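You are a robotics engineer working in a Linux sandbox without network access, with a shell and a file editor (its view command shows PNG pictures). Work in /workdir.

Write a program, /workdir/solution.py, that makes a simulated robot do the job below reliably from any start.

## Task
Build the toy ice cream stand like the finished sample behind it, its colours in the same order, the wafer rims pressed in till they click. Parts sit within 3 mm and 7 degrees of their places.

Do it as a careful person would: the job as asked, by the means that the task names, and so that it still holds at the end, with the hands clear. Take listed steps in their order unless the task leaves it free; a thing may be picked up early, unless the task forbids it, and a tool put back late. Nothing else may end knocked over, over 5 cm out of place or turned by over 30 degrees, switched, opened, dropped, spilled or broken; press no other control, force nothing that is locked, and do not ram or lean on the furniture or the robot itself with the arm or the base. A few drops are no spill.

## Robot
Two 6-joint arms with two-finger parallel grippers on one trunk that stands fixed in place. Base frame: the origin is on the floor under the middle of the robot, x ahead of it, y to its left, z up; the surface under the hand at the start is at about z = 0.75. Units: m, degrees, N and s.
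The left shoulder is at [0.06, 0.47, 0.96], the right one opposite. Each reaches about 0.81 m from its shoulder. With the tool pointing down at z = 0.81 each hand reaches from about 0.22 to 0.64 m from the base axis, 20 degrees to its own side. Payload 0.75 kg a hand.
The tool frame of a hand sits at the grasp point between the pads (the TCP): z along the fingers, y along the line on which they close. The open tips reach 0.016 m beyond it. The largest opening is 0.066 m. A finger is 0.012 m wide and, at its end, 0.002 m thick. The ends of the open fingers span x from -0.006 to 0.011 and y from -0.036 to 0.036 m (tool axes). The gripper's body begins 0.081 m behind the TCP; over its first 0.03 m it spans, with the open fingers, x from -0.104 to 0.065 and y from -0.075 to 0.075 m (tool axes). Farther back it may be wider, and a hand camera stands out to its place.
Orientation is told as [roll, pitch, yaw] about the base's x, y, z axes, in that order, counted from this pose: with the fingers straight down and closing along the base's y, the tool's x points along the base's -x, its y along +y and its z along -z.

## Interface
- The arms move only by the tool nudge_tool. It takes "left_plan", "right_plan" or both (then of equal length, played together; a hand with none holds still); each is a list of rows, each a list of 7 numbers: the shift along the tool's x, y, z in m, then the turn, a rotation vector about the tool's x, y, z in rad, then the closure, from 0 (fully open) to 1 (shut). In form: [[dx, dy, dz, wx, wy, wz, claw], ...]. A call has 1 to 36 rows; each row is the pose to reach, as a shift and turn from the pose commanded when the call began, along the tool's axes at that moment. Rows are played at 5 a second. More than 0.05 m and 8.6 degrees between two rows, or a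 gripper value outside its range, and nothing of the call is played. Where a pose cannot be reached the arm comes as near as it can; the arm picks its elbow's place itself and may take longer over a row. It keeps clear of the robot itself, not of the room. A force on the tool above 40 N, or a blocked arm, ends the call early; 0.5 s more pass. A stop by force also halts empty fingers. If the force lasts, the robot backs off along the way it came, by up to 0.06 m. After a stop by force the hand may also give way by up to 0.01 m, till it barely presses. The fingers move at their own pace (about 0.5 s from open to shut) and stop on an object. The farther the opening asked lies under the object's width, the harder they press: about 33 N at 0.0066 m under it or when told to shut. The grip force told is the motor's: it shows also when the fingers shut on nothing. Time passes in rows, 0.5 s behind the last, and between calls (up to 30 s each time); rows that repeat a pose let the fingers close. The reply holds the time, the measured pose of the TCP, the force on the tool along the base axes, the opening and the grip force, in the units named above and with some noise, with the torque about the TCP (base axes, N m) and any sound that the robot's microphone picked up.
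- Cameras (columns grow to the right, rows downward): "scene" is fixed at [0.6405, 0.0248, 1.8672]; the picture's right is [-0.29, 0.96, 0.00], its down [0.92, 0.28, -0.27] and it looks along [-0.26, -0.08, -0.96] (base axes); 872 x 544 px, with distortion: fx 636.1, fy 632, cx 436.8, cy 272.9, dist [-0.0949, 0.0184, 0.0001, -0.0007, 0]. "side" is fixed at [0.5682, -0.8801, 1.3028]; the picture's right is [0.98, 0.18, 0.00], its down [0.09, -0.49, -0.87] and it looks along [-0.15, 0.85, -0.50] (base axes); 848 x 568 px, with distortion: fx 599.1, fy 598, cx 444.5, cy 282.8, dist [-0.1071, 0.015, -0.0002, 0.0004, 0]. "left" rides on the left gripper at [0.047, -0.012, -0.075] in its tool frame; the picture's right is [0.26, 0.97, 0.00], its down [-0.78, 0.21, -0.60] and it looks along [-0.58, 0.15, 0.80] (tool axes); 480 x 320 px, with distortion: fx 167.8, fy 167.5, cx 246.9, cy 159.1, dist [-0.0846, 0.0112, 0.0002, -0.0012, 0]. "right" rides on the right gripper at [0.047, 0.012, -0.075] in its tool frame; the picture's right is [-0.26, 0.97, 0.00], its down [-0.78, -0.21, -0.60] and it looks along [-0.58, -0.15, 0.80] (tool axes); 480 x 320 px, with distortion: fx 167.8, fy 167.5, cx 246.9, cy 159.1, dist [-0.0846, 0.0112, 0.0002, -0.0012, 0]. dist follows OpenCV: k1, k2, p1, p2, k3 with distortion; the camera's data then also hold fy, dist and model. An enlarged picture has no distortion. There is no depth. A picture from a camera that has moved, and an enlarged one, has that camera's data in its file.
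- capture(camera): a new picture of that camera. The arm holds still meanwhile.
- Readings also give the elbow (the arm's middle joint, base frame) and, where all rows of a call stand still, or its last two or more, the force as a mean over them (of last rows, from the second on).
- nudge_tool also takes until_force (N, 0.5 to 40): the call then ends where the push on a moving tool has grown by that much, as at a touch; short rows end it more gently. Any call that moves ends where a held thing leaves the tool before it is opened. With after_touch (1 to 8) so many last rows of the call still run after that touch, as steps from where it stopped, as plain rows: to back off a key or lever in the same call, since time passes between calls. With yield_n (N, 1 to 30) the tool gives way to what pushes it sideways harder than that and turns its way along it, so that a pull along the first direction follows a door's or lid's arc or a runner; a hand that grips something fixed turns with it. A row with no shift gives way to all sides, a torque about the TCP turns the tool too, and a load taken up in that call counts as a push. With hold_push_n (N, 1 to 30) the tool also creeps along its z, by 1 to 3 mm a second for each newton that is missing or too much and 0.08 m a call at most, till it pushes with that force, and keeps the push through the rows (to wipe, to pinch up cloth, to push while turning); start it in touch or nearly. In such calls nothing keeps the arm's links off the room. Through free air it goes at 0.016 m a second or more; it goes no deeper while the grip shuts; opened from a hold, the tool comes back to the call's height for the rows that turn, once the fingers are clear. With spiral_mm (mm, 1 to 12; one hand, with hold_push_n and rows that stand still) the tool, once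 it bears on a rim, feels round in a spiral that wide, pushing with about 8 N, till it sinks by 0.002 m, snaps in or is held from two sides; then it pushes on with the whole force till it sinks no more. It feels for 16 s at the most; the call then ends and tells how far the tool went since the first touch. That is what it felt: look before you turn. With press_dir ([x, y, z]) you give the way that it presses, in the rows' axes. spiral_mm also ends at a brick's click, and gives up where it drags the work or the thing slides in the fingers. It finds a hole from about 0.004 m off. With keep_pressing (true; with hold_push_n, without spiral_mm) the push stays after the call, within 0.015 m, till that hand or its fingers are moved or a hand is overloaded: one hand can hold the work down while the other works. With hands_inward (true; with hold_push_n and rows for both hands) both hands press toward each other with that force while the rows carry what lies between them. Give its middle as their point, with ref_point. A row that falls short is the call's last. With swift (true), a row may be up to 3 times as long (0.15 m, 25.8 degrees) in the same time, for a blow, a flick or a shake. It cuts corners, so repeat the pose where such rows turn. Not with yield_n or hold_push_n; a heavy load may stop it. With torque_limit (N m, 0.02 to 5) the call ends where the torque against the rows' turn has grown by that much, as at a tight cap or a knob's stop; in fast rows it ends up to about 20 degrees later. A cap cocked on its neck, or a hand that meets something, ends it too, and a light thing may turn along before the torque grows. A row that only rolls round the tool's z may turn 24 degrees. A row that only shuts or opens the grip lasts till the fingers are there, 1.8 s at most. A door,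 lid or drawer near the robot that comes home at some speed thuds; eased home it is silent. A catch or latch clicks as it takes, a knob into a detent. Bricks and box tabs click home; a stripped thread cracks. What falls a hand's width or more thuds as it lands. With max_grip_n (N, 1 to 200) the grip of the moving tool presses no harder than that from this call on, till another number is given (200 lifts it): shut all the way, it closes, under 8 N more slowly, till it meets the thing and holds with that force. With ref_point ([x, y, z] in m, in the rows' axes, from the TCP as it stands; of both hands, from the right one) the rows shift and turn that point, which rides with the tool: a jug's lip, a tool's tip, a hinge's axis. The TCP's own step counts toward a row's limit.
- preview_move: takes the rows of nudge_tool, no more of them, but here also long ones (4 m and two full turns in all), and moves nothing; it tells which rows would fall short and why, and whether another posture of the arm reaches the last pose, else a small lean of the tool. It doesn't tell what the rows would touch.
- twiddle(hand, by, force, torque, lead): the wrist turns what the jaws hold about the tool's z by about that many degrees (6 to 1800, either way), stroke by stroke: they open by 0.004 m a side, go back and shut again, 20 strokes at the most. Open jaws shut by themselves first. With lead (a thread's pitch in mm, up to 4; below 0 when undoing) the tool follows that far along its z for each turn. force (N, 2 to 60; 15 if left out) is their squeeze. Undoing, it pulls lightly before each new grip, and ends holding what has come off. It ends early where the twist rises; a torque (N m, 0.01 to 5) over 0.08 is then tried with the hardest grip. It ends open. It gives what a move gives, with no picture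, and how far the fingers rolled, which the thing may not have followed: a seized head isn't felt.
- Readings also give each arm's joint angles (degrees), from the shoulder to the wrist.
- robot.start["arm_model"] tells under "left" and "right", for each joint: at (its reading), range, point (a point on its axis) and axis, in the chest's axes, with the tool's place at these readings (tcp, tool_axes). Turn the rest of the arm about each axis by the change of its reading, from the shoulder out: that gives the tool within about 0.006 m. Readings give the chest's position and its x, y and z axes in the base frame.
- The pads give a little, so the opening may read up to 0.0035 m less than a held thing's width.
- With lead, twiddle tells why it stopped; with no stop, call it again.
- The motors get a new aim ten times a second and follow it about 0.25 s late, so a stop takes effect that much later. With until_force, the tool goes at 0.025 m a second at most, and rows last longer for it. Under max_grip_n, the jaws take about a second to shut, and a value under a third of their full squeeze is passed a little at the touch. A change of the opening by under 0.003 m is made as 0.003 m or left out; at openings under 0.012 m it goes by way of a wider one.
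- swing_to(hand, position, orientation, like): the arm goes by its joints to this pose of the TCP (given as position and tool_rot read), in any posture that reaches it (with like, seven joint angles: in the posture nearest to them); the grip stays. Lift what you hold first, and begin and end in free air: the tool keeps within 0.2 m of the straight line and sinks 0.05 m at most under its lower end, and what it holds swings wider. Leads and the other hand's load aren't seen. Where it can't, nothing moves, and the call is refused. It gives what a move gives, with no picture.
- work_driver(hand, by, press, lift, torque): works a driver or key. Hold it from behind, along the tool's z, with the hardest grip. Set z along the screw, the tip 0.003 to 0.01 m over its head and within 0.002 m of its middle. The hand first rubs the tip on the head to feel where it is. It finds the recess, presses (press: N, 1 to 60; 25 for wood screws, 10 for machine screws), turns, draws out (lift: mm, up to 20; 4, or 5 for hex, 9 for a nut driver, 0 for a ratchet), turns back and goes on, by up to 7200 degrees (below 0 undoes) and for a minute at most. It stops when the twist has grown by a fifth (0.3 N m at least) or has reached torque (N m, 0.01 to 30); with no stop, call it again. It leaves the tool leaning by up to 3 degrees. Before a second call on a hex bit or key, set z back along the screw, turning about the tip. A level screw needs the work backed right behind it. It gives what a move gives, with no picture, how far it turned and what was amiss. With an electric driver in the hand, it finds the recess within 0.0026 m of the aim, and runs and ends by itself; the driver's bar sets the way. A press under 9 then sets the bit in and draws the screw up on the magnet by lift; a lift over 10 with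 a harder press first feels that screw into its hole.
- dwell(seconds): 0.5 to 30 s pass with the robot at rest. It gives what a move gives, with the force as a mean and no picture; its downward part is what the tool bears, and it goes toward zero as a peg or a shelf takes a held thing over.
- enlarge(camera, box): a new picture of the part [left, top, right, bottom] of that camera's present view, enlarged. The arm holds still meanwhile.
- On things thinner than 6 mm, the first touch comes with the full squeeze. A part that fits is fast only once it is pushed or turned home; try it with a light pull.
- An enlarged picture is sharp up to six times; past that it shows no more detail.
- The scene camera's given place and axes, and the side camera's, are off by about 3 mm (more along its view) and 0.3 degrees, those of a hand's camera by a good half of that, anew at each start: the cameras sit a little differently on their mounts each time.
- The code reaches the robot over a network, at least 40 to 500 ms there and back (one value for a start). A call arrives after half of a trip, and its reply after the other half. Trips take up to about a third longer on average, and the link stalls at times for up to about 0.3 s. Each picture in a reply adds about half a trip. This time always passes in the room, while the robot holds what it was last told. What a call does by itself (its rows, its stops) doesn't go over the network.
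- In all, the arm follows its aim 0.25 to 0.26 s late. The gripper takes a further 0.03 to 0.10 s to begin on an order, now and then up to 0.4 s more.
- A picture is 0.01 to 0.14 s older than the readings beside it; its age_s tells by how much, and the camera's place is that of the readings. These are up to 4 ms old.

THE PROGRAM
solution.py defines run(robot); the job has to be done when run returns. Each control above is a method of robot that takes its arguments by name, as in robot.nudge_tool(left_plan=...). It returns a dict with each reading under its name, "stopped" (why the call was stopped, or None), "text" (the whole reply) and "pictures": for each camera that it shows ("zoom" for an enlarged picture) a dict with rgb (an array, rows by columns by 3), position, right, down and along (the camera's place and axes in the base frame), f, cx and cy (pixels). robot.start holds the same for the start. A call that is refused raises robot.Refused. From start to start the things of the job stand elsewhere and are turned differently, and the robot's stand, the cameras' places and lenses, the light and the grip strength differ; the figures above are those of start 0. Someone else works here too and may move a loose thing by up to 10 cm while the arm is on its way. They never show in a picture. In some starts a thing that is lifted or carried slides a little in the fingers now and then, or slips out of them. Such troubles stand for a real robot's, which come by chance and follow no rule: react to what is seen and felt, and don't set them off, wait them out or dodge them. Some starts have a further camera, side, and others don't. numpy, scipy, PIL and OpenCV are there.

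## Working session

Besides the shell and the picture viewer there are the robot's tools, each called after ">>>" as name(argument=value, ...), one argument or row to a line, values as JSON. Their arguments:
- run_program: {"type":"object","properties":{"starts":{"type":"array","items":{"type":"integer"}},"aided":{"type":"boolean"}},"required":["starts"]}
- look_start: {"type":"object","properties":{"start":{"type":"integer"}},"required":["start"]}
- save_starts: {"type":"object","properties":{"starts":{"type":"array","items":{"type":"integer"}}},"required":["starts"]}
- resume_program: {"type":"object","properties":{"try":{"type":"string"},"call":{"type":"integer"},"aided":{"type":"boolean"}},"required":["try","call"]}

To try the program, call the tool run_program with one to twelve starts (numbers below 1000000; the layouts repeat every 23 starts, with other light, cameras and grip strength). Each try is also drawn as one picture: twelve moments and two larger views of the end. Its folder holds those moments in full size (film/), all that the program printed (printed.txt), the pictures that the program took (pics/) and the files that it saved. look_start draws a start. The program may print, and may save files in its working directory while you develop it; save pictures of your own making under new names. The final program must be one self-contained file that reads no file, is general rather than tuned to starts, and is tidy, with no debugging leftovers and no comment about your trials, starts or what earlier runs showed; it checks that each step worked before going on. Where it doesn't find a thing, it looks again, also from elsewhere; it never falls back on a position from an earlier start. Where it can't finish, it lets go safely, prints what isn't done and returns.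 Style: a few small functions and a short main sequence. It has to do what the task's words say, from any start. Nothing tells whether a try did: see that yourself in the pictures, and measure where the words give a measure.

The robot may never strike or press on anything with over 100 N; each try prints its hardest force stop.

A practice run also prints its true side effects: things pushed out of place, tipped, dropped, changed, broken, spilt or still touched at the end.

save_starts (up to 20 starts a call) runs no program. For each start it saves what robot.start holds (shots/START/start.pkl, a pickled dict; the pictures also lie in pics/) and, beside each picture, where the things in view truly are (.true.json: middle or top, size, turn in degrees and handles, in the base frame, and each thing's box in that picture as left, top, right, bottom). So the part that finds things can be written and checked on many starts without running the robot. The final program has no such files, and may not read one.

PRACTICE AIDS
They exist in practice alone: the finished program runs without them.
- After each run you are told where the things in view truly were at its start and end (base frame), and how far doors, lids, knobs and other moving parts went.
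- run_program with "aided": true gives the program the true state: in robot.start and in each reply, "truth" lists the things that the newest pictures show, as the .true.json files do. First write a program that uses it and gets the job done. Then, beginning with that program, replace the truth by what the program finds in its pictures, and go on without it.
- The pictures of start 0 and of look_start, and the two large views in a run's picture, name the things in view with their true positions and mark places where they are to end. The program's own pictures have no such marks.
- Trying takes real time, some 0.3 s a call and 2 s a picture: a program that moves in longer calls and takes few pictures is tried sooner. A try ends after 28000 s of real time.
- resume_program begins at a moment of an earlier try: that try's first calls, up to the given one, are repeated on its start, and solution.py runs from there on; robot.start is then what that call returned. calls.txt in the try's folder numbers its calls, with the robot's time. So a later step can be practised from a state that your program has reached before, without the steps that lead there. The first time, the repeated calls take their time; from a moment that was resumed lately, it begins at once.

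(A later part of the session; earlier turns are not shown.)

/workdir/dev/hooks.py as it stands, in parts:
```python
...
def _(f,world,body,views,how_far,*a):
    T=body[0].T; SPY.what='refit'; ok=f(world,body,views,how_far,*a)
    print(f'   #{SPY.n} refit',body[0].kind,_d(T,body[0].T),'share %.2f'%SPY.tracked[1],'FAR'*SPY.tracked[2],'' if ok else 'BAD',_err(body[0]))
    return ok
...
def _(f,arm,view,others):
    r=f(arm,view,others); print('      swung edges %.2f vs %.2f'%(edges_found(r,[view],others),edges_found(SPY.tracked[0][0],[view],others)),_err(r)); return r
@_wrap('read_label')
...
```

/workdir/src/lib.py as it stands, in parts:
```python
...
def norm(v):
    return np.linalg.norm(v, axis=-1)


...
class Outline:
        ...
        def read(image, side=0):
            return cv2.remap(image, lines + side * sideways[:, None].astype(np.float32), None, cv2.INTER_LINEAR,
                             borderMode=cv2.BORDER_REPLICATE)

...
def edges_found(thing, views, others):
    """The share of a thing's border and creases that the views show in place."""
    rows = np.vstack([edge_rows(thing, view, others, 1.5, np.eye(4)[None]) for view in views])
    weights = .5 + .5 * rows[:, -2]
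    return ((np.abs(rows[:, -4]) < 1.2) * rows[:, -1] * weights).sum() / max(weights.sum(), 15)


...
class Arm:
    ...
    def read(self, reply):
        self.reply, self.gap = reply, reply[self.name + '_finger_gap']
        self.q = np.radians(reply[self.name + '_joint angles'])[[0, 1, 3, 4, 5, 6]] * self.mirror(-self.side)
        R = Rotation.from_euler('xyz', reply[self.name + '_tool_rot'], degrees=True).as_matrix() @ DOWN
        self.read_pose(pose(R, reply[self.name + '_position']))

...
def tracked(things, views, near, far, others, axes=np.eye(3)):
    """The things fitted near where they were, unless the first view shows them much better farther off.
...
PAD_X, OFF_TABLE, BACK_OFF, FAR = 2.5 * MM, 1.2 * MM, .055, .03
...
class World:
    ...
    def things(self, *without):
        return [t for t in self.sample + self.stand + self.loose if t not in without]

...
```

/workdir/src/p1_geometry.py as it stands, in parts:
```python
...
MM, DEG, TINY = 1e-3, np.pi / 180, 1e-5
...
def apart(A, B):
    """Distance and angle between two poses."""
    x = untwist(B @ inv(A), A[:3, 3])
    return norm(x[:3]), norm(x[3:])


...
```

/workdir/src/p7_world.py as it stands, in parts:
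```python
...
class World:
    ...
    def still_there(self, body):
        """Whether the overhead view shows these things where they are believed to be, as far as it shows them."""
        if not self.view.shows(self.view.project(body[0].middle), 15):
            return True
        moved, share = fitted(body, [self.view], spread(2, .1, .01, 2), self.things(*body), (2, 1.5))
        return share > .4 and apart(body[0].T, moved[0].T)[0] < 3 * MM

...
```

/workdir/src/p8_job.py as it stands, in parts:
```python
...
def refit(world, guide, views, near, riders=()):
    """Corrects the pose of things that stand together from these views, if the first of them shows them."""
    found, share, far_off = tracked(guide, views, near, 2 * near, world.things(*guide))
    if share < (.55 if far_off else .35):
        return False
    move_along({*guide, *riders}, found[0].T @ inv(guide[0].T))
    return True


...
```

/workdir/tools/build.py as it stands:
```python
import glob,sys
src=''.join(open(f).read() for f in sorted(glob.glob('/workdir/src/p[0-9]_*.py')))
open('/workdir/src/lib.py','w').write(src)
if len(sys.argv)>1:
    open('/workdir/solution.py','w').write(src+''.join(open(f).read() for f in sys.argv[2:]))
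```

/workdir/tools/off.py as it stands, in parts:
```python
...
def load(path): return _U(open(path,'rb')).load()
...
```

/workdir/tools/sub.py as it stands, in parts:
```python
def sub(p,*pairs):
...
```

```bash
cd /workdir && cat tools/off.py tools/t_cases.py | head -60; grep -h "refit.*FAR" runs/0[3-5]*/log.txt | cut -c1-170 | head -70; du -sh runs
```

```text
"""offline helpers: exec lib+hooks, load states and pictures of a run"""
import sys,glob,json,os,re
import numpy as np,cv2
os.system('python /workdir/tools/build.py')
exec(open('/workdir/src/lib.py').read()); 
_src=open('/workdir/dev/hooks.py').read()
import pickle
np.set_printoptions(precision=1,suppress=True,linewidth=200)
class _S: pass
SPY=_S()
class _U(pickle.Unpickler):
    def persistent_load(s,p): return SPY if p[0]=='spy' else globals()[p[1]] if p[0]=='cls' else SHAPES[p[1]]
def _vs(s,d): s.__dict__.update(d); s.rgb=s.rgb.astype(np.float32)
View.__setstate__=_vs
def load(path): return _U(open(path,'rb')).load()
def pics(run):
    calls=[int(l.split()[0]) for l in open(run+'/calls.txt') if l.split()[-1] in('capture','enlarge')]
    fs=sorted(glob.glob(run+'/pics/*.png'),key=lambda f:int(os.path.basename(f).split('_')[0]))[4:]
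    fs=[f for f in fs if not os.path.basename(f).startswith('000')]
    return dict(zip(calls,fs))
def picture(f):
    d=json.load(open(f[:-3]+'json')); d['rgb']=cv2.imread(f)[...,::-1]; return d
"""t_cases.py TAG RUNGLOB...: re-runs tracked() on saved cases, stores share and error"""
exec(open('/workdir/tools/off.py').read())
out={}
for f in sorted(sum([glob.glob(f'/workdir/runs/{p}*/case*.pkl') for p in sys.argv[2:]],[])):
    things,views,near,far,others,axes,true,what=load(f)
    if not true: continue
    CHANCE=np.random.default_rng(0)
    found,share,fo=tracked(things,views,near,far,others,axes); t=found[0]
    out[f[14:]]=(what,t.kind,share,fo,norm(t.middle-true[0])*1000,abs(tilt_of(t.T)/DEG-true[1]))
pickle.dump(out,open(f'/workdir/v/cases_{sys.argv[1]}.pkl','wb'))
   #91 refit cone [ -9.7 -10.5   0.8][-11.   12.2   0.8] share 1.00 FAR  ERR[ 0.2 -0.4 -0.3] -0.2 -
   #251 refit deck [ 3.9  0.6 -0. ][0.  0.  1.7] share 0.58 FAR  ERR[ 6.4 -2.3 -1. ] -2.0 1.1 !!
   #233 refit cone [0. 0. 0.][ 0.  0. -0.] share 0.32 FAR BAD ERR[ 0.5 11.6 19.8] 32.5 - !!
   #262 refit cone [ 6.5 -5.7 -0.6][ 0.3 -0.4  2.7] share 0.72 FAR  ERR[ 0.2  0.3 -0.8] -0.5 -
   #450 refit cone [ 1.8 -7.5 -3.1][-1.7 -1.9 -2.9] share 0.70 FAR  ERR[ 0.  -0.5 -0.4] -0.5 -
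   #542 refit cone [ 0. -0. -0.][ 0. -0. -0.] share 0.19 FAR BAD ERR[ 0.5 23.8  3.5] 1.1 - !!
   #286 refit cone [ 1.9 -1.4 -1. ][ 0.7 -3.3  0.9] share 0.96 FAR  ERR[-0.3 -3.5 -1.8] 3.3 0.0 !!
   #482 refit deck [ 1.5  0.5 -0. ][ 0.  -0.   0.9] share 0.77 FAR  ERR[3.1 1.2 0.2] 0.1 -0.1 !!
   #240 refit cone [-6.4  4.3  1.2][ -9.2 -12.    0.4] share 0.70 FAR  ERR[-1.6  1.1 14.2] 41.6 - !!
   #705 refit scoop [ 1.2  4.7 -3.5][-10.  -12.5  -6.3] share 0.44 FAR  ERR[-0.7  4.3  0.1] 4.2 - !!
   #232 refit cone [ 2.2 -7.4 -2.7][-0.1 -0.9 -0. ] share 0.80 FAR  ERR[ 3.  -6.3 -2.5] 1.0 -0.1 !!
   #211 refit cone [-6.9  4.5  0. ][0.  0.1 1.2] share 1.00 FAR  
   #227 refit cone [-2.3  3.7 -0.5][-0.1 -0.3 12.6] share 0.92 FAR  
   #261 refit cone [-0.3 34.7 -4. ][-2.8 -0.9  7.9] share 0.82 FAR  
   #431 refit rim [-4.4  2.8  0.6][-1.1 -1.3  1.2] share 0.99 FAR  ERR[-0.5  0.2  0.7] 1.9 0.1
   #380 refit deck [-2.1  2.1  0.1][ 0.   0.  -0.4] share 0.95 FAR  ERR[ 0.1 -0.4  0. ] 0.0 -0.1
   #598 refit deck [-0.9 -0.2  0.8][-0.   0.  -0.7] share 0.82 FAR  ERR[0.  0.3 1.1] 0.1 0.3
   #287 refit cone [ 2.5 -0.9 -2.6][ 1.7  1.3 -0.1] share 0.87 FAR  ERR[ 2.7 -3.8 -2. ] 2.2 -0.7 !!
   #477 refit scoop [-2.   0.  -0.8][-0.7 -3.3  0.2] share 0.50 FAR  ERR[-1.6  0.8  0.7] -2.8 -
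   #424 refit scoop [0.7 1.1 3.6][-9.2  1.9 -3.5] share 0.64 FAR  ERR[ 1.  -1.5  0.6] 8.1 - !!
   #214 refit cone [ 0.6 -2.2  0.8][2.1 0.7 0.3] share 0.99 FAR  ERR[ 1.1 -2.3 -1.2] 1.1 - !!
   #237 refit cone [-0.8 -0.3 -4.6][ 0.  -0.8  0.6] share 1.00 FAR  ERR[ 2.5 -0.2 -2.4] -0.0 - !!
   #249 refit cone [-0.2 -1.1 -2.3][-3.2  4.8 -1.1] share 1.00 FAR  ERR[ 0.8 -0.1 -2.5] -0.6 - !!
   #305 refit cone [-0.9  0.2 -9.7][ 1.3 -0.5 -0.4] share 0.71 FAR  ERR[-0.6  0.2 -8.8] -1.2 - !!
   #332 refit cone [ 2.2 -1.3 -1. ][ 0.1  0.2 -0.2] share 0.99 FAR  ERR[ 2.5 -0.3 -2.6] -0.2 - !!
   #358 refit rim [ 1.1 -1.7 -0.1][-0.  -0.  -0.3] share 0.96 FAR  ERR[ 0.9 -1.1  0.5] 0.0 -0.5
   #435 refit rim [-1.1  0.1 -0.6][-0.2  0.8 -0.3] share 0.99 FAR  ERR[-1.4 -0.8  0.5] 0.7 -0.3
   #532 refit scoop [ 0.8 -1.6  0. ][-0. -0. -0.] share 0.85 FAR  ERR[ 1.  -1.4 -0.2] 0.0 -
   #198 refit cone [ 1.8  2.2 -0.9][3.5 0.7 7.1] share 1.00 FAR  ERR[-0.1 -0.1 -0.9] -0.3 -
   #269 refit cone [-0.5 -2.7  0.3][-1.5  0.7  0.9] share 0.98 FAR  ERR[-0.5 -0.9 -0.3] 1.0 -
   #94 refit cone [ 8.7  9.5 -3.9][-2.2  0.4 -3. ] share 0.99 FAR  ERR[-0.4  1.1 -0. ] -0.4 -
   #290 refit cone [-1.1  5.3 -1.6][ 3.2  2.8 -0.2] share 0.62 FAR  ERR[-0.6  3.8 -1.3] 1.3 -0.4 !!
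   #432 refit cone [22.3  2.5  9.6][ 8.5  9.4 19.4] share 0.50 FAR  ERR[ 19.1 -10.2 -60.3] -1.7 - !!
   #436 refit cone [-10.4 -20.   -1. ][-4.5 -7.3 -9.1] share 0.61 FAR  ERR[  3.5 -25.7 -62.4] 0.2 - !!
   #457 refit cone [10.2 -9.5 31.4][ -7.3 -18.3   6. ] share 0.38 FAR  ERR[ -2.5 -14.4 -47.6] 12.5 - !!
   #459 refit cone [0. 0. 0.][0. 0. 0.] share 0.34 FAR BAD ERR[ -2.5 -14.4 -47.6] 12.5 - !!
   #540 refit cone [ 0. -0.  0.][-0.  0. -0.] share 0.24 FAR BAD ERR[-12.1  -2.6 -70.7] -0.0 - !!
   #469 refit deck [2.5 0.1 0.1][-0.   0.   1.8] share 0.78 FAR  ERR[ 2.3 -1.2  0.3] 0.0 2.2 !!
   #227 refit deck [-20.    3.   -0.1][-0.  -0.  -0.7] share 0.45 FAR  ERR[ 0.6 86.5 -0. ] 0.0 0.5 !!
   #300 refit deck [-2.  -1.4 -0.2][ 0.  -0.   0.4] share 0.68 FAR  ERR[-0.7  0.  -0.3] -1.0 0.2
   #460 refit deck [-0. -0.  0.][0. 0. 0.] share 0.53 FAR BAD ERR[-0.4  0.1  0.1] 0.0 0.0
   #211 refit cone [ 0.9 -2.2 -0. ][-0.2 -0.6  0.2] share 0.98 FAR  ERR[ 1.  -2.1 -0.8] -0.1 -
   #260 refit cone [ 2.2 -5.8 -3.6][-0.5 -1.7 -0.5] share 0.78 FAR  ERR[ 4.7 -5.  -3.6] 2.1 -0.1 !!
   #267 refit cone [-4.2  7.2  4.5][1.8 0.7 0.3] share 0.92 FAR  ERR[0.8 1.  0.9] 2.0 0.2
   #107 refit pillar [ 2.2 -2.4  0.1][ 0.  -0.  -0.1] share 0.99 FAR  ERR[-1.2  0.2  0.1] 0.0 -2.1
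   #301 refit cone [-0.3 -1.6 -1.6][ 2.4  0.4 -0.1] share 0.81 FAR  ERR[-0.2 -3.2 -1.5] 2.5 -1.0 !!
   #475 refit scoop [-0.1 -1.2  0. ][ 0. -0. -0.] share 0.96 FAR  ERR[-0.1 -1.  -0. ] 0.0 -
   #411 refit rim [-0.3 -1.1  0.1][ 0.   0.  -0.3] share 1.00 FAR  ERR[-0.4 -1.4  0.7] 0.0 -0.7
   #274 refit cone [-0.1 -0.5 -2.6][-1.1  1.6  0.7] share 1.00 FAR  ERR[ 0.1 -0.9 -2.2] -0.8 -
   #298 refit cone [-2.4 -6.2 -8.2][-1.1  1.2 -0.8] share 0.87 FAR  ERR[ 0.8 -4.3 -2.2] 1.8 -0.2 !!
   #372 refit cone [ 3.1 -4.  -1.3][ 0.8 -0.2 -0.1] share 0.89 FAR  ERR[-0.4 -4.9 -1.8] 0.4 0.2 !!
   #381 refit cone [0.8 2.2 1.6][ 1.5 -0.3 -0.3] share 0.78 FAR  ERR[ 0.7  0.3 -2. ] 4.2 -0.0 !!
   #641 refit scoop [-2.2 -3.6 -2.3][-0.3 -1.8  1.1] share 0.82 FAR  ERR[ 0.3 -0.2 -1.6] 1.3 -
   #691 refit scoop [-2.  -0.3  0.1][-0.  -0.  -1.2] share 0.84 FAR  ERR[-1.4 -0.8 -0.2] 1.7 -
   #91 refit rim [-0.  0.  0.][-0.  0.  0.] share 0.43 FAR BAD ERR[-28.8  32.7  31.4] 99.0 -22.1 !!
   #118 refit rim [0. 0. 0.][-0. -0.  0.] share 0.21 FAR BAD ERR[39.3 45.3 31.4] 98.1 4.3 !!
   #253 refit cone [0. 0. 0.][-0. -0.  0.] share 0.08 FAR BAD ERR[  0.5 198.2  24.7] 32.8 - !!
   #400 refit cone [-0.  0.  0.][-0. -0.  0.] share 0.55 FAR BAD ERR[ 3.   0.1 24.1] 32.8 - !!
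   #195 refit deck [-4.4  1.5 -0. ][ 0.  -0.  -0.3] share 0.84 FAR  ERR[ -6.9   6.4 -15.8] 0.0 -0.8 !!
   #205 refit deck [19.2 -1.5 -0.6][ 2.8  6.4 -0.7] share 0.63 FAR  ERR[ -5.4 -70.9   7. ] -156.1 - !!
   #609 refit cone [ 5.8 -3.   6.9][-1.9 -1.8 -0.1] share 0.81 FAR  ERR[ 2.8 -2.2 -3. ] 0.4 0.4 !!
   #698 refit cone [ 2.9 -0.5  9.8][-3.3 -0.8  0.4] share 0.66 FAR  ERR[-0.1  0.7 -0.2] 3.6 -0.1 !!
   #779 refit deck [10.3 -0.4  0. ][-0. -0.  0.] share 0.93 FAR  ERR[ 0.9 -0.6 -0.1] -180.0 - !!
   #315 refit deck [-0.  0.  0.][ 0.  0. -0.] share 0.04 FAR BAD ERR[ 82.  -53.9   0.1] 0.0 -0.5 !!
   #625 refit deck [ 6.1 -0.6 -0.1][-0.   0.   2.4] share 0.60 FAR  ERR[ 5.  -0.9 -0.8] -179.0 - !!
   #710 refit cone [-5.7 -3.2 -0.6][-1.5  0.2  0.2] share 0.91 FAR  ERR[-0.4 -0.3 -1.1] -0.2 -0.1
   #822 refit cone [4.4 7.2 8.1][ 2.3 -1.1  0.3] share 1.00 FAR  ERR[ 1.9  0.4 -1.6] 1.0 -0.2 !!
   #919 refit cone [-2.8 -2.6 -0.1][-0.4  0.3  0.3] share 0.97 FAR  ERR[-0.6 -0.2 -1. ] 0.2 0.1
   #602 refit rim [-0. -0. -0.][ 0.  0. -0.] share 0.14 FAR BAD ERR[ 29.4 -23.2  26.6] 83.0 -9.3 !!
   #382 refit cone [ 0.8 -1.4 -1.8][ 1.2  0.2 -0.2] share 1.00 FAR  ERR[ 0.9 -1.6 -0.3] -0.1 -
21G	runs
```

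```bash
cd /workdir && cat src/p6_planning.py
```

```text
# ---------------------------------------------------------------- planning

# How each part is usually held.  The grip's offset along the part's x, its height, its heading and its skew; how far
# the fingertips reach past the contact, best first (mm and degrees); a cost.
GRIPS = {
    'pillar': [(0, 48, 0, 0, (9,), 0), (0, 48, 30, 0, (9, 5), 4)],
    'deck': [(x, 5, 0, 0, (3.5, 2, .5, -1, -2.5), abs(x) / 10) for x in (0, -34, 34, -68, 68, -92, 92)],
    'cone': [(0, 69, 0, 0, (10,), 0), (0, 69, 30, 0, (10,), 2.5), (0, 45, 0, 0, (7,), 4), (0, 45, 30, 0, (7,), 6), (0, 25, 30, 0, (5,), 8)],
    'rim': [(0, 12.7, 0, 0, (8, 5, 2), 0), (0, 12.7, 0, 0, (-1, -3), 5)],
    'scoop': [(0, 26, 0, 0, (7,), 0)],
}
# How it can be held at a pinch: the least and the most of the same five figures.
PINCHES = {
    'pillar': [(0, 15, -30, 0, 3), (0, 58, 30, 0, 9)],
    'deck': [(-104, 5, -8, 0, -2.5), (104, 5, 8, 0, 3.5)],
    'cone': [(0, 16, -30, -22, 2), (0, 69, 30, 22, 10)],
    'rim': [(0, 12.7, -30, -6, 1), (0, 12.7, 30, 6, 8)],
    'scoop': [(0, 25, -8, -45, 2), (0, 30, 8, 45, 8)],
}
LIKE_SIDES = {'pillar': 6, 'deck': 2, 'cone': 6, 'rim': 6, 'scoop': 24}
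LIFT = {'pillar': .035, 'deck': .035, 'cone': .066, 'rim': .03, 'scoop': .035}
PAD_X, OFF_TABLE, BACK_OFF, FAR = 2.5 * MM, 1.2 * MM, .055, .03
PLATFORM_X, PLATFORM_Z = .178, .833
MOVE_COST, TIP_COST = 8, 4
SETTLES = {'cone': (40, 105), 'rim': (0, 83)}   # from these tilts a part that is let go settles as such parts lie
SCOOP_ON_SIDE = 114
DECK_ON_END = twist(np.array([0, 0, 0, 0, 80 * DEG, 0]), np.array([122 * MM, 0, 0]))


def sides_of(kind):
    """The turns about its own axis that leave a part as it is."""
    return pose(rz(np.arange(LIKE_SIDES[kind]) * 2 * np.pi / LIKE_SIDES[kind]))


def grip_pose(offset, height, heading, skew, bite, lean):
    """The tool's pose in the frame of the part."""
    R = rz(heading * DEG) @ rx(skew * DEG) @ ry(lean * DEG) @ DOWN
    contact = np.stack(np.broadcast_arrays(offset, 0, height), -1) * MM
    return pose(R, contact) @ pose(p=np.multiply.outer(bite * MM - TIP, UP) - [PAD_X, 0, 0])


class Grip:
    """A way to hold a part: the tool's pose G in its frame, its width there, the opening (mm) to come with,
    and the force to hold it with: a cone's taper would shoot it out of a hard grip."""

    def __init__(self, kind, figures, cost, usual=True):
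        self.figures, self.G, self.cost, self.usual = figures, grip_pose(*figures), cost, usual
        self.force = 15 if kind == 'cone' else 200
        points = apply(inv(self.G), SHAPES[kind].points) - [PAD_X, 0, TIP]
        beside = np.maximum(np.abs(points[:, 0]) - 6 * MM + .2 * points[:, 2], points[:, 2])
        held, near = (points[beside <= max(beside.min(), margin)] for margin in (0, 3 * MM))
        self.G, self.width = self.G @ shift(y=(held[:, 1].min() + held[:, 1].max()) / 2), np.ptp(held[:, 1])
        self.opening = min(int(max(self.width / MM + 9.5, np.ptp(near[:, 1]) / MM + 7)), 65)
        skin, on_pads = apply(inv(self.G), SHAPES[kind].skin), held[held[:, 2] > -20 * MM, 1]
        self.fits = (len(on_pads) > 0 and np.ptp(on_pads) > max(self.width - 1 * MM, 10 * MM)
                     and min(solid.distance(skin).min() for solid in hand_shape(self.opening)) > 2 * MM)


@functools.cache
def grips_of(kind):
    grips = [Grip(kind, (*where, bite, lean), cost + .25 * (bites[0] - bite))
             for *where, bites, cost in GRIPS[kind] for bite in bites for lean in range(-170, 181, 10)]
    return [grip for grip in grips if grip.fits]


class Place:
    """A pose for a part, on the table or on a support that may still be moved; rest is the place that it settles into."""

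    def __init__(self, support, T, rest=None):
        self.support, self.offset, self.rest = support, inv(support.T) @ T if support else T, rest or self

    @property
    def T(self):
        return self.support.T @ self.offset if self.support else self.offset


class Room:
    """What a hand has to keep clear of."""

    def __init__(self, things, clutter=np.zeros((0, 3)), wall=np.inf):
        self.things, self.wall = things, wall
        edge = np.linspace((PLATFORM_X, -.62, PLATFORM_Z), (PLATFORM_X, .62, PLATFORM_Z), 200)
        self.points = np.vstack([apply(t.T, t.shape.skin) for t in things] + [clutter, edge])

    def off_furniture(self, points):
        x, z = points[..., 0], points[..., 2]
        return np.minimum(np.minimum(z - TABLE, self.wall - x), np.maximum(x - PLATFORM_X, z - PLATFORM_Z)).min(-1)

    def clearance(self, solids, poses):
        """How near the solids come to any of the things at each of these poses, up to FAR."""
        if len(poses) > 12:
            return np.concatenate([self.clearance(solids, poses[i:i + 12]) for i in range(0, len(poses), 12)])
        corners = apply(poses, np.vstack([s.corners for s in solids]))
        low, high = corners.min((0, 1)) - FAR, corners.max((0, 1)) + FAR
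        points = apply(inv(poses), self.points[((self.points > low) & (self.points < high)).all(1)])
        least = np.full(len(poses), FAR)
        for solid in solids:
            i, j = np.nonzero(np.square(points - solid.middle).sum(2) < (solid.radius + FAR) ** 2)
            np.minimum.at(least, i, solid.distance(points[i, j]))
        for thing in self.things:
            i, j = np.nonzero(np.square(corners - thing.middle).sum(2) < (thing.shape.radius + FAR) ** 2)
            if len(i):
                np.minimum.at(least, i, thing.shape.distance(apply(inv(thing.T), corners[i, j])))
        return least

    def off_forearm(self, arm, q):
        elbow, wrist, _ = links(q)
        along = arm.shoulder + np.linspace(elbow, wrist, 7).reshape(-1, 3)
        return cdist(along, self.points[self.points[:, 2] > along[:, 2].min() - .08]).min(initial=1) - .045


def way_in(T, lift):
    """Tool poses on the two ways to and from T: along the fingers and from straight above."""
    T = T[..., None, :, :]
    return np.concatenate([T @ pose(p=np.outer([0, .2, .5, 1], -UP * BACK_OFF)), above(T, np.array([.25, .55, 1]) * lift)], -3)


def effort(arm, T, kind, openings, room):
    """How awkward each of the tool poses T is for the arm; infinite where it is out of the question."""
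    cost, lean, openings = np.full(len(T), np.inf), np.pi - tilt_of(T), np.broadcast_to(openings, len(T))
    for opening in set(openings):
        i = np.flatnonzero((openings == opening) & (lean < 72 * DEG))
        q = arm.joints(way_in(T[i], LIFT[kind])[:, [0, 3, 6]])
        floor = room.off_furniture(apply(T[i], hand_corners(opening)))
        fine = in_range(q).all(1) & (np.ptp(q, axis=1).max(1) < 50 * DEG) & (floor > OFF_TABLE)
        strains = [lean[i] / 40, (q[:, :, 1].max(1) - 64 * DEG) / 3, (50 * DEG - q[:, :, 2].min(1)) / 14, (30 * DEG - q[:, :, 4].min(1)) / 14]
        cost[i] = np.where(fine, np.square(np.maximum(strains, 0) / DEG).sum(0) + (lean[i] / (55 * DEG)) ** 6, np.inf)
    return cost


def crowding(arm, T, kind, opening, room):
    """The cost of coming near other things on the way to and from the tool pose T."""
    free = min(room.clearance(hand_shape(opening), way_in(T, LIFT[kind])).min(), room.off_forearm(arm, arm.joints(T)))
    return 16 * MM / (max(free, 0) + 1 * MM) + 3 * max(0, 1 - free / MM) if free > -3 * MM else np.inf


def cheapest(arm, tools, kind, openings, room):
    """The least cost of these tool poses, and which of them has it."""
    cost, best, openings = effort(arm, tools, kind, openings, room), (np.inf, None), np.broadcast_to(openings, len(tools))
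    for i in np.argsort(cost):
        if cost[i] < best[0]:
            best = min(best, (cost[i] + crowding(arm, tools[i], kind, openings[i], room), i), key=lambda pair: pair[0])
    return best


def tools_at(poses, kind, grips):
    """The tool's pose for each pose of a part, each grip and each side; and the opening for each."""
    tools = np.array(poses)[:, None, None] @ sides_of(kind) @ np.array([grip.G for grip in grips])[:, None]
    return tools, np.broadcast_to([[grip.opening] for grip in grips], tools.shape[:3]).ravel()


def easiest_pick(arms, thing, room):
    tools, openings = tools_at([thing.T], thing.kind, grips_of(thing.kind))
    return min(cheapest(arm, tools.reshape(-1, 4, 4), thing.kind, openings, room)[0] for arm in arms)


def improvised(arm, thing, room):
    """Grips for a part that lies too awkwardly for the usual ones: many are drawn, and the best are varied."""
    kind, best = thing.kind, []
    low, high = np.c_[PINCHES[kind], [-180, 180]]
    draws, sides = CHANCE.uniform(low, high, (30000, 6)), CHANCE.choice(thing.T @ sides_of(kind), 30000)
    for scatter in (.1, .06, .04, 0):
        for i in np.flatnonzero(effort(arm, sides @ grip_pose(*draws.T), kind, 30, room) < np.inf)[:150 if best else 500]:
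            skew, bite = draws[i, 3:5]
            grip = Grip(kind, draws[i], 6 + (skew / 12) ** 2 + .4 * (high[4] - bite), usual=False)
            if grip.fits:
                best.append((grip.cost + cheapest(arm, sides[[i]] @ grip.G, kind, grip.opening, room)[0], grip, sides[i]))
        best = sorted((trial for trial in best if trial[0] < np.inf), key=lambda trial: trial[0])[:8]
        if not best:
            break
        draws, sides = np.array([grip.figures for _, grip, _ in best] * 100), np.array([side for *_, side in best] * 100)
        draws = np.clip(draws + scatter * CHANCE.normal(size=draws.shape) * np.minimum(high - low, 100), low, high)
    return [grip for _, grip, _ in best]


def route(arms, thing, goals, stations, room, doubt, direct=True, more_grips=()):
    """The cheapest way to get a part to one of the goals, by way of stations if need be or if it may not go direct.

    Returns its cost and its first move: the part, the arm, its grip, its pose at the part, and the place to take it to."""
    kind, grips, places = thing.kind, [*grips_of(thing.kind), *more_grips], [Place(None, thing.T), *goals, *stations]
    tools, openings = tools_at([place.T for place in places], kind, grips)
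    cost = np.stack([effort(arm, tools.reshape(-1, 4, 4), kind, openings, room).reshape(tools.shape[:3]) for arm in arms], 1)
    cost[0] += doubt * CHANCE.random(cost.shape[1:]) * 2
    cost[[place.support is not None for place in places], :, len(grips_of(kind)):] = np.inf
    tops = np.array([apply(place.T, thing.shape.corners)[:, 2].max() for place in places])
    cost += np.where(tools[..., 2, 3] < tops[:, None, None] - .065, np.inf, 0)[:, None]
    rests = np.array([places.index(place.rest) for place in places])
    per_move, least, checked = np.tile([MOVE_COST + g.cost for g in grips], len(arms)), cost.min(3), set()
    while True:
        C = least.reshape(len(places), -1)
        to_go, plans = np.r_[np.inf, np.zeros(len(goals)), np.full(len(stations), np.inf)], []
        for first in (False, False, True):
            onward = C + to_go[:, None]
            if first and not direct:
                onward[:1 + len(goals)] = np.inf
            whole = C + onward.min(0) + per_move
            plans.append((whole.argmin(1), onward.argmin(0)))
            to_go[1:] = (np.minimum(to_go, whole.min(1))[rests] + TIP_COST * (rests != range(len(rests))))[1:]
        if whole[0].min() == np.inf:
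            return np.inf, None
        at, stops = 0, []
        for best_grip, best_place in reversed(plans):
            if not 0 < at <= len(goals):
                a, g = divmod(best_grip[at], len(grips))
                to = best_place[best_grip[at]]
                stops += [(place, a, g, cost[place, a, g].argmin()) for place in (at, to)]
                at = rests[to]
        unchecked = set(stops) - checked
        if not unchecked:
            (_, a, g, side), (to, *_) = stops[:2]
            return whole[0].min(), (thing, arms[a], grips[g], tools[0, g, side], places[to])
        for place, a, g, side in unchecked:
            cost[place, a, g, side] += crowding(arms[a], tools[place, g, side], kind, grips[g].opening, room)
            least[place, a, g] = cost[place, a, g].min()
        checked |= unchecked


def best_release(arm, places, room):
    """The best of the places for the part as it sits in the fingers, turned to its best side, or None.
    If need be, a place on the table is raised a little."""
    for rise in (0, 4 * MM, 9 * MM, 20 * MM)[:1 if places[0].support else None]:
        turned = [Place(place.support, above(place.T, rise) @ side) for place in places for side in sides_of(arm.load.kind)]
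        _, best = cheapest(arm, np.array([place.T for place in turned]) @ inv(arm.load.T), arm.load.kind, arm.hold.opening, room)
        if best is not None:
            return turned[best]
    return None


def clear_way(arm, goal, room):
    """The legs of a way by the joints to goal, raised as far as it takes to keep clear of things."""
    def margin(path):
        T = arm.tool_at(path)
        movers = [(hand_shape(round(arm.gap / MM)), T)] + ([(arm.load.shape.solids, T @ arm.load.T)] if arm.load else [])
        return np.min([np.minimum(room.clearance(solids, poses), room.off_furniture(apply(poses, np.vstack([s.corners for s in solids]))))
                       for solids, poses in movers], 0)

    ends, best = margin(np.array([arm.q, goal])), (-np.inf, None)
    for first, last in sorted(itertools.product((0, 5, 11, 20, 32), repeat=2), key=sum):
        stops = [arm.q, arm.q - np.eye(6)[1] * first * DEG, goal - np.eye(6)[1] * last * DEG, goal]
        legs = [joint_line(a, b) for a, b in zip(stops, stops[1:]) if np.abs(a - b).max() > TINY]
        path = np.vstack([np.linspace(a, b, 3)[1:] for a, b in itertools.pairwise(np.vstack([arm.q, *legs]))] or [goal])
        tips = arm.tool_at(path)[:, :3, 3]
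        wanted = np.min([np.full(len(path), .025), *(end - 2 * MM + .3 * norm(tips - arm.tool_at(q)[:3, 3])
                                                     for end, q in zip(ends, (arm.q, goal)))], 0)
        short = min((margin(path) - wanted).min(), room.off_forearm(arm, path), 0)
        best = max(best, (short - .03 * MM * (first + last), legs), key=lambda way: way[0])
        if short == 0:
            break
    return best[1]
```

```bash
cd /workdir && export OMP_NUM_THREADS=1 OPENBLAS_NUM_THREADS=1 && cat > /tmp/t_far.py <<'E'
exec(open('/workdir/tools/off.py').read())
import subprocess
rows=[]
for log in sorted(glob.glob('/workdir/runs/0[3-5]*/log.txt')):
    d=os.path.dirname(log)
    for l in open(log):
        m=re.match(r'\s+#(\d+) refit (\w+) .*FAR',l)
        if not m or 'BAD' in l: continue
        f=f'{d}/case{int(m[1]):04d}_{m[2]}.pkl'
        if not os.path.exists(f): continue
        try: things,views,near,far,others,axes,true,what=load(f)
        except Exception as e: continue
        if len(things)>1 or not true: continue
        CHANCE=np.random.default_rng(0)
        found,share,fo=tracked(things,views,near,far,others,axes); t=found[0]
        print(d[14:],m[1],t.kind,'share %.2f'%share,'edges %.2f'%edges_found(t,views[:1],others),'moved %.0f'%(norm(t.middle-things[0].middle)*1000),'err %.1f'%(norm(t.middle-true[0])*1000),len(views))
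E
python /tmp/t_far.py
```

```text
030_start11 91 cone share 1.00 edges 0.90 moved 13 err 0.5 2
030_start11 251 deck share 0.58 edges 0.45 moved 4 err 6.9 1
030_start7 262 cone share 0.72 edges 0.77 moved 9 err 0.9 2
030_start7 450 cone share 0.70 edges 0.76 moved 8 err 0.6 2
031_start0 286 cone share 0.96 edges 0.78 moved 2 err 3.9 2
031_start7 240 cone share 0.70 edges 0.58 moved 6 err 14.4 2
031_start7 705 scoop share 0.44 edges 0.43 moved 4 err 4.3 3
031_start8 232 cone share 0.80 edges 0.74 moved 8 err 7.4 2
034_start10 431 rim share 0.99 edges 0.84 moved 6 err 0.8 2
034_start5 287 cone share 0.87 edges 0.60 moved 5 err 5.1 2
034_start5 477 scoop share 0.36 edges 0.37 moved 1 err 1.1 3
034_start9 424 scoop share 0.63 edges 0.64 moved 2 err 1.8 2
035_start14 214 cone share 0.99 edges 0.81 moved 3 err 2.8 2
035_start14 237 cone share 1.00 edges 0.94 moved 5 err 3.5 2
035_start14 249 cone share 1.00 edges 0.79 moved 2 err 2.7 3
035_start14 305 cone share 0.71 edges 0.66 moved 9 err 8.8 2
035_start14 332 cone share 0.99 edges 0.86 moved 3 err 3.6 2
035_start14 358 rim share 0.96 edges 0.91 moved 2 err 1.5 2
035_start14 435 rim share 0.99 edges 0.87 moved 1 err 1.7 2
035_start14 532 scoop share 0.86 edges 0.86 moved 2 err 1.7 2
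035_start15 198 cone share 1.00 edges 0.85 moved 7 err 0.9 2
035_start15 269 cone share 0.98 edges 0.96 moved 2 err 1.1 3
036_start10 94 cone share 1.00 edges 0.90 moved 14 err 1.1 2
036_start19 290 cone share 0.62 edges 0.64 moved 4 err 4.1 3
036_start19 432 cone share 0.50 edges 0.47 moved 34 err 64.1 2
036_start19 436 cone share 0.60 edges 0.48 moved 24 err 71.4 3
036_start19 457 cone share 0.26 edges 0.28 moved 28 err 50.1 2
037_start12 227 deck share 0.45 edges 0.35 moved 20 err 83.5 3
038_start60 211 cone share 0.99 edges 0.77 moved 2 err 2.5 2
038_start61 260 cone share 0.81 edges 0.66 moved 3 err 4.2 2
038_start61 267 cone share 0.91 edges 0.92 moved 9 err 1.9 2
039_start62 107 pillar share 1.00 edges 0.89 moved 3 err 1.3 3
039_start62 301 cone share 0.55 edges 0.68 moved 1 err 0.7 2
039_start62 475 scoop share 0.44 edges 0.44 moved 0 err 0.1 3
039_start63 411 rim share 1.00 edges 0.86 moved 1 err 1.4 3
039_start66 274 cone share 0.88 edges 0.80 moved 0 err 0.4 2
039_start66 298 cone share 0.89 edges 0.82 moved 9 err 3.4 2
039_start66 372 cone share 0.96 edges 0.82 moved 6 err 5.6 2
039_start66 381 cone share 0.56 edges 0.42 moved 1 err 2.6 3
039_start66 641 scoop share 0.87 edges 0.81 moved 5 err 1.7 2
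039_start66 691 scoop share 0.84 edges 0.84 moved 2 err 1.7 2
049_start86 195 deck share 0.84 edges 0.70 moved 5 err 18.5 2
051_start69 205 deck share 0.59 edges 0.48 moved 20 err 71.2 2
051_start69 609 cone share 0.93 edges 0.86 moved 10 err 0.8 2
051_start69 698 cone share 0.79 edges 0.78 moved 10 err 3.7 2
051_start69 779 deck share 0.93 edges 0.83 moved 10 err 1.1 1
051_start70 625 deck share 0.59 edges 0.55 moved 6 err 4.8 1
051_start70 710 cone share 0.89 edges 0.92 moved 6 err 1.3 2
051_start70 822 cone share 1.00 edges 0.87 moved 11 err 2.6 2
051_start70 919 cone share 0.95 edges 0.97 moved 3 err 1.2 2
051_start72 382 cone share 1.00 edges 0.82 moved 3 err 1.9 3
051_start72 544 deck share 0.69 edges 0.56 moved 4 err 4.0 1
051_start72 716 cone share 0.88 edges 0.71 moved 10 err 8.6 2
051_start72 750 cone share 0.85 edges 0.70 moved 11 err 2.8 2
051_start72 836 cone share 0.97 edges 0.98 moved 5 err 1.3 2
```

```bash
cd /workdir && python - <<'E'
import sys; sys.path.insert(0,'tools')
from sub import sub
sub('src/p8_job.py',("""    if share < (.55 if far_off else .35):
        return False""","""    if share < (.75 if norm(found[0].middle - guide[0].middle) > 15 * MM else .55 if far_off else .35):
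        return False"""))
sub('src/p7_world.py',("return share > .4 and apart(body[0].T, moved[0].T)[0] < 3 * MM","return share > (.7 if body[0].kind == 'deck' else .4) and apart(body[0].T, moved[0].T)[0] < 3 * MM"))
E
python tools/build.py x dev/hooks.py; df -h /workdir | tail -1; cat src/p1_geometry.py src/p5_calibration.py
```

```text
/dev/vda        252G   23G   59G  28% /
"""Builds the toy ice cream stand like the sample behind it.

The overhead camera finds the parts.  The hand cameras tell where a hand truly is and how a part
sits in its fingers, by fitting the parts' known outlines to the picture.  Every grasp is planned
together with its placement, so that the arm can reach both and touches nothing else.
"""
import contextlib
import copy
import functools
import itertools

import cv2
import numpy as np
from scipy.optimize import least_squares, linear_sum_assignment
from scipy.spatial.distance import cdist
from scipy.spatial.transform import Rotation

MM, DEG, TINY = 1e-3, np.pi / 180, 1e-5
TABLE = 0.75
ORIGIN, UP = np.zeros(3), np.array([0.0, 0.0, 1.0])
MM_AND_DEG = np.repeat([MM, DEG], 3)
CHANCE = np.random.default_rng(0)


class Failed(Exception):
    """A step did not work out."""


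# ---------------------------------------------------------------- poses

def norm(v):
    return np.linalg.norm(v, axis=-1)


def unit(v):
    return v / np.maximum(norm(v), 1e-12)[..., None]


def turn(vector):
    """Rotation matrices of rotation vectors."""
    vector = np.array(vector, float)
    return Rotation.from_rotvec(vector.reshape(-1, 3)).as_matrix().reshape(vector.shape + (3,))


def rx(angle):
    return turn(np.multiply.outer(angle, [1, 0, 0]))


def ry(angle):
    return turn(np.multiply.outer(angle, [0, 1, 0]))


def rz(angle):
    return turn(np.multiply.outer(angle, UP))


def pose(R=np.eye(3), p=(0, 0, 0)):
    T = np.zeros(np.broadcast_shapes(np.shape(R)[:-2], np.shape(p)[:-1]) + (4, 4))
    T[..., :3, :3], T[..., :3, 3], T[..., 3, 3] = R, p, 1
    return T


def shift(x=0.0, y=0.0, z=0.0):
    return pose(p=(x, y, z))


def above(T, height):
    return pose(p=np.multiply.outer(height, UP)) @ T


inv = np.linalg.inv


def apply(T, points):
    """Points moved by a pose, or by each of many poses."""
    return points @ np.swapaxes(T[..., :3, :3], -1, -2) + (T[..., None, :3, 3] if T.ndim > 2 else T[:3, 3])


def twist(x, pivot=ORIGIN):
    """The motion that turns by x[3:] about the pivot and shifts by x[:3]."""
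    R = turn(x[..., 3:])
    return pose(R, pivot + x[..., :3] - R @ pivot)


def untwist(T, pivot=ORIGIN):
    return np.r_[apply(T, pivot) - pivot, Rotation.from_matrix(T[:3, :3]).as_rotvec()]


def apart(A, B):
    """Distance and angle between two poses."""
    x = untwist(B @ inv(A), A[:3, 3])
    return norm(x[:3]), norm(x[3:])


def tilt_of(T):
    return np.arccos(np.clip(T[..., 2, 2], -1, 1))


def wrap(angle):
    return (angle + np.pi) % (2 * np.pi) - np.pi


# ---------------------------------------------------------------- shapes (sizes in mm)

def ring(n, radius, z, x=0):
    a = np.arange(n) * 2 * np.pi / n
    return np.c_[x + radius * np.cos(a), radius * np.sin(a), np.full(n, z)] * MM


def hexagon(flats, z, x=0):
    return ring(6, flats / np.sqrt(3), z, x)


def oblong(x0, x1, y0, y1, z):
    return np.array([(x1, y1, z), (x0, y1, z), (x0, y0, z), (x1, y0, z)]) * MM


def octagon(length, width, cut, z):
    a, b = length / 2, width / 2
    half = [(a, b - cut), (a - cut, b), (cut - a, b), (-a, b - cut)]
    return np.array([(s * x, s * y, z) for s in (1, -1) for x, y in half]) * MM


class Solid:
    """A convex body through a stack of outlines.  An edge is its two ends and two face normals."""

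    def __init__(self, *outlines):
        V = np.array(outlines)
        W = np.roll(V, -1, 1)
        side = unit(np.cross(W[1:] - V[:-1], V[1:] - W[:-1]))
        cap = np.broadcast_to(UP, V[:1].shape)
        faces = np.concatenate([-cap, side, cap])
        normals = np.vstack([-UP, side.reshape(-1, 3), UP])
        anchors = np.vstack([V[0, 0], V[:-1].reshape(-1, 3), V[-1, 0]])
        self.normals, self.offsets = normals, (normals * anchors).sum(1)
        self.corners = V.reshape(-1, 3)
        self.middle = self.corners.mean(0)
        self.radius = norm(self.corners - self.middle).max()
        self.edges = np.concatenate([np.stack([V, W, faces[:-1], faces[1:]], 2).reshape(-1, 4, 3),
                                     np.stack([V[:-1], V[1:], side, np.roll(side, 1, 1)], 2).reshape(-1, 4, 3)])

    def distance(self, points):
        return (points @ self.normals.T - self.offsets).max(-1)


def box(x0, x1, y0, y1, z0, z1):
    return Solid(oblong(x0, x1, y0, y1, z0), oblong(x0, x1, y0, y1, z1))


def lathe(n, *profile):
    return Solid(*[ring(n, radius, z) for radius, z in profile])


def hexagonal(*profile):
    return Solid(*[hexagon(flats, z) for flats, z in profile])


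def hole_edges(outline):
    ends, up = np.roll(outline, -1, 0), np.broadcast_to(UP, outline.shape)
    return np.stack([outline, ends, up if outline[0, 2] else -up, unit(np.cross(up, ends - outline))], 1)


class Shape:
    """Solids with holes in their top or bottom, and points along the edges that show in pictures."""

    def __init__(self, solids, holes=(), step=2.5, top_only=False):
        self.solids, self.holes = solids, holes
        self.corners = np.vstack([s.corners for s in solids])
        self.middle = (self.corners.min(0) + self.corners.max(0)) / 2
        self.radius = norm(self.corners - self.middle).max()
        E = np.concatenate([s.edges for s in solids] + [hole_edges(h) for h in holes])
        if top_only:
            E = E[E[:, :2, 2].min(1) > self.corners[:, 2].max() - 1e-5]
        counts = np.maximum(1, np.round(norm(E[:, 1] - E[:, 0]) / (step * MM))).astype(int)
        t = np.concatenate([(np.arange(n) + .5) / n for n in counts])[:, None]
        E = np.repeat(E, counts, 0)
        self.points, self.along = E[:, 0] * (1 - t) + E[:, 1] * t, unit(E[:, 1] - E[:, 0])
        self.faces = E[:, 2:]
        self.sharp = (E[:, 2] * E[:, 3]).sum(1) < .7
        self.skin = self.surface_points()

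    def distance(self, points):
        return np.min([s.distance(points) for s in self.solids], 0)

    def surface_points(self, cell=6 * MM):
        """Points about a cell apart all over the surface, for keeping clear of it."""
        low, high = self.corners.min(0), self.corners.max(0)
        grid = np.stack(np.meshgrid(*[np.linspace(a, b, int((b - a) / cell) + 2) for a, b in zip(low, high)]), -1)
        found = [self.corners]
        for solid in self.solids:
            P = grid.reshape(-1, 3)
            P = P[np.abs(solid.distance(P)) < cell * .7]
            for _ in range(3):
                gaps = P @ solid.normals.T - solid.offsets
                P = P - solid.normals[gaps.argmax(1)] * gaps.max(1)[:, None]
            found.append(P)
        P = np.vstack(found)
        return P[np.unique(np.round(P / (cell * .6)), axis=0, return_index=True)[1]]


SOCKET_X, CONE_X = 108, 68
SHAPES = {
    'base': Shape([Solid(octagon(260, 92, 12, 0), octagon(260, 92, 12, 16))],
                  [hexagon(25, 16, x) for x in (-SOCKET_X, SOCKET_X)], 4, top_only=True),
    'deck': Shape([Solid(octagon(244, 55.8, 8, 0), octagon(244, 55.8, 8, 10))],
                  [hexagon(flats, z, x) for x in (-CONE_X, 0, CONE_X) for flats, z in ((36, 10), (29.4, 0))]
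                  + [ring(16, 6.8, 10, x) for x in (-SOCKET_X, SOCKET_X)], 4),
    'pillar': Shape([hexagonal((23.8, 0), (23.8, 63.2), (22.5, 63.9)), lathe(16, (6, 63.9), (6, 77), (4.05, 80))]),
    'cone': Shape([hexagonal((1.6, 0), (47.5, 69.5))], [hexagon(42, 69.5)]),
    'rim': Shape([hexagonal((34.8, 0), (41.6, 8.4)), hexagonal((50.9, 8.4), (50.9, 16), (49, 17))],
                 [ring(16, 8.5, 17)]),
    'scoop': Shape([lathe(24, *[(22.85 * np.cos(a), 28.9 + 22.85 * np.sin(a)) for a in np.arange(-24, 90, 12) * DEG]),
                    lathe(22, *[(np.tile([r + tooth, r - tooth], 11), z)
                                for r, tooth, z in ((21.1, 1, 14.05), (23.5, 1.15, 17), (23.3, .8, 23), (22, 0, 26))]),
                    lathe(16, (4.55, 0), (6.35, 2), (6.35, 14.05))], step=3),
    'rack': Shape([box(-108, 108, -28, 28, 56, 66), box(-108, 108, -42, 42, 0, 6),
                   box(-108, -98, -28, 28, 6, 56), box(98, 108, -28, 28, 6, 56)],
                  [hexagon(36, 66, x) for x in (-CONE_X, 0, CONE_X)], 5),
    'board': Shape([box(-108, 108, -32, 32, 0, 19)], [ring(16, 7, 19, x) for x in (-CONE_X, 0, CONE_X)], 5),
    'plinth': Shape([box(-145, 145, -55, 55, 0, 50)], step=6),
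}


TIP = 16.5 * MM


@functools.cache
def hand_shape(gap):
    """The gripper in its tool frame, with the fingertips this many mm apart."""
    sections = [(-70, -24, 29, 8.2, 26), (-48, -23, 29, 6.1, 25.5), (-20, -13.5, 19, 3.5, 17.5), (16.5, -.5, 10, 0, 2)]
    fingers = [Solid(*[oblong(x0, x1, *sorted((s * (gap / 2 + y0), s * (gap / 2 + y1))), z) for z, x0, x1, y0, y1 in sections])
               for s in (1, -1)]
    pads = [box(-6, 6, y, y + 3, -16, 16) for y in (gap / 2, -gap / 2 - 3)]
    return fingers + pads + [box(-24, 24, -79, 79, -96, -65), box(-38, 34, -64, 64, -100, -86), box(20, 69, -29, 29, -96, -61),
                             box(-113, -30, -28, 28, -140, -86), box(-39, 29, -39, 39, -225, -96)]


def hand_corners(gap):
    return np.vstack([solid.corners for solid in hand_shape(gap)])


class Thing:
    def __init__(self, kind, T, colour=None):
        self.kind, self.T, self.shape = kind, T, SHAPES[kind]
        self.colour = colour or COLOUR_OF[kind]

    @property
    def middle(self):
        return apply(self.T, self.shape.middle)

    def at(self, T):
        return Thing(self.kind, T, self.colour)

    def sits_at(self, T, beside, higher):
        """Whether its middle is no farther beside where it would be at T, and no corner farther above."""
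        rise = (apply(self.T, self.shape.corners) - apply(T, self.shape.corners))[:, 2]
        return norm((self.middle - apply(T, self.shape.middle))[:2]) < beside and -12 * MM < rise.min() and rise.max() < higher


def move_along(things, motion):
    for thing in things:
        thing.T = motion @ thing.T


COLOUR_OF = {'base': 'white', 'deck': 'teal', 'pillar': 'red', 'cone': 'brown', 'rim': 'tan',
             'rack': 'wood', 'board': 'wood', 'plinth': 'wood'}
FLAVOURS = ('pink', 'green', 'purple')

# Where each part belongs, in the frame of the base.
PILLAR_Z, DECK_Z, CONE_Z, RIM_Z, SCOOP_Z = np.array([4, 68, 26, 87.1, 89.7]) * MM


def place_of(kind, slot):
    across = {'pillar': SOCKET_X, 'deck': 0}.get(kind, CONE_X) * slot * MM
    return shift(across, 0, {'pillar': PILLAR_Z, 'deck': DECK_Z, 'cone': CONE_Z, 'rim': RIM_Z, 'scoop': SCOOP_Z}[kind])


def seats(holder, kind):
    """The poses of parts of this kind in the holes of a holder."""
    height = {('rack', 'cone'): 14 * MM, ('board', 'scoop'): 5 * MM}.get((holder.kind, kind))
    return [holder.T @ shift(x * MM, 0, height) for x in (-CONE_X, 0, CONE_X) if height]


def sample_things(T, flavours=('any',) * 3):
    """The finished stand on its plinth."""
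    base = T @ shift(z=50 * MM)
    things = [Thing('plinth', T), Thing('base', base)]
    things += [Thing(kind, base @ place_of(kind, slot)) for kind, slots in
               (('pillar', (-1, 1)), ('deck', (0,)), ('cone', (-1, 0, 1)), ('rim', (-1, 0, 1))) for slot in slots]
    return things + [Thing('scoop', base @ place_of('scoop', slot), f) for slot, f in zip((-1, 0, 1), flavours)]


# ---------------------------------------------------------------- calibration

PARK = np.array([30, -28, 116, 0, 92, 0]) * DEG
LOOKOUTS = np.array([(-21, -5, 122, 0, 63, 0), (-10, 6, 116, -42, 53, -150), (-55, 34, 72, 20, 43, -120),
                     (-64, 4, 117, 35, 61, -60), (-32, 26, 80, 0, 93, -22), (-39, 25, 86, -6, 35, 0),
                     (-60, 28, 76, 0, 77, 90), (-27, 4, 121, 16, 20, 129)]) * DEG


def first_errors(arm, views, things):
    """The arm's errors roughly, from where each of its pictures seems to have been taken."""
    seen = []
    for view in views:
        view.T = arm.camera_at(view.q, arm.errors)
        sure = sum(share > .6 for _, _, share in seen) >= 3
        frame, how_far = pose(p=apply(view.T, -.03 * UP)), spread(4, 4, 1, 1) if sure else spread(10, 10, 3.5, 3.5)
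        motion, share = align(things, [view], frame, how_far, start=rough_align(things, view, frame, how_far))
        seen.append((view.q, inv(motion) @ view.T, share))

        def misses(errors):
            off = [untwist(inv(T) @ arm.camera_at(q, errors)) * share ** 2 for q, T, share in seen]
            return np.r_[(off / spread(2, 2, .4, .4)).ravel(), errors / arm.SPREAD]

        arm.errors = least_squares(misses, arm.errors, x_scale=arm.SPREAD, loss='soft_l1').x


def leeway(thing):
    """How far a thing may be from where the overhead camera saw it."""
    flat = tilt_of(thing.T) < 3 * DEG and thing.T[2, 3] < TABLE + 3 * MM
    return spread(4, .1, .02, 5) if flat else spread(4, 4, 5, 5)


def adjust(cameras, views, bodies, reaches=(3, 2, 1.5, 1.5)):
    """Fits the errors of all cameras and the poses of all bodies (lists of things) to the views at once."""
    spreads = [camera.SPREAD for camera in cameras] + [leeway(body[0]) for body in bodies]
    columns = np.split(np.arange(sum(map(len, spreads))), np.cumsum(list(map(len, spreads)))[:-1])
    x = np.concatenate([camera.errors for camera in cameras] + [np.zeros(6)] * len(bodies))
    things = sum(bodies, [])
    for reach in reaches:
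        rows = []
        for view in views:
            camera = view.camera
            view.T = camera.camera_at(view.q, camera.errors)
            jolts = view.T @ inv([camera.camera_at(view.q, camera.errors + d) for d in np.eye(len(camera.SPREAD)) * TINY])
            for body, own in zip(bodies, columns[len(cameras):]):
                motions = np.concatenate([jolts, twist(np.eye(6) * TINY, body[0].middle)])
                part = np.vstack([edge_rows(thing, view, things, reach, motions) for thing in body])
                rows.append(np.zeros((len(part), len(x) + 4)))
                rows[-1][:, np.r_[columns[cameras.index(camera)], own, -4:0]] = part
        step, _ = best_step(np.vstack(rows), reach, np.concatenate(spreads), x)
        x += step
        for camera, own in zip(cameras, columns):
            camera.errors = x[own]
        for body, own in zip(bodies, columns[len(cameras):]):
            move_along(body, twist(step[own], body[0].middle))
    for view in views:
        view.T = view.camera.camera_at(view.q, view.camera.errors)
```

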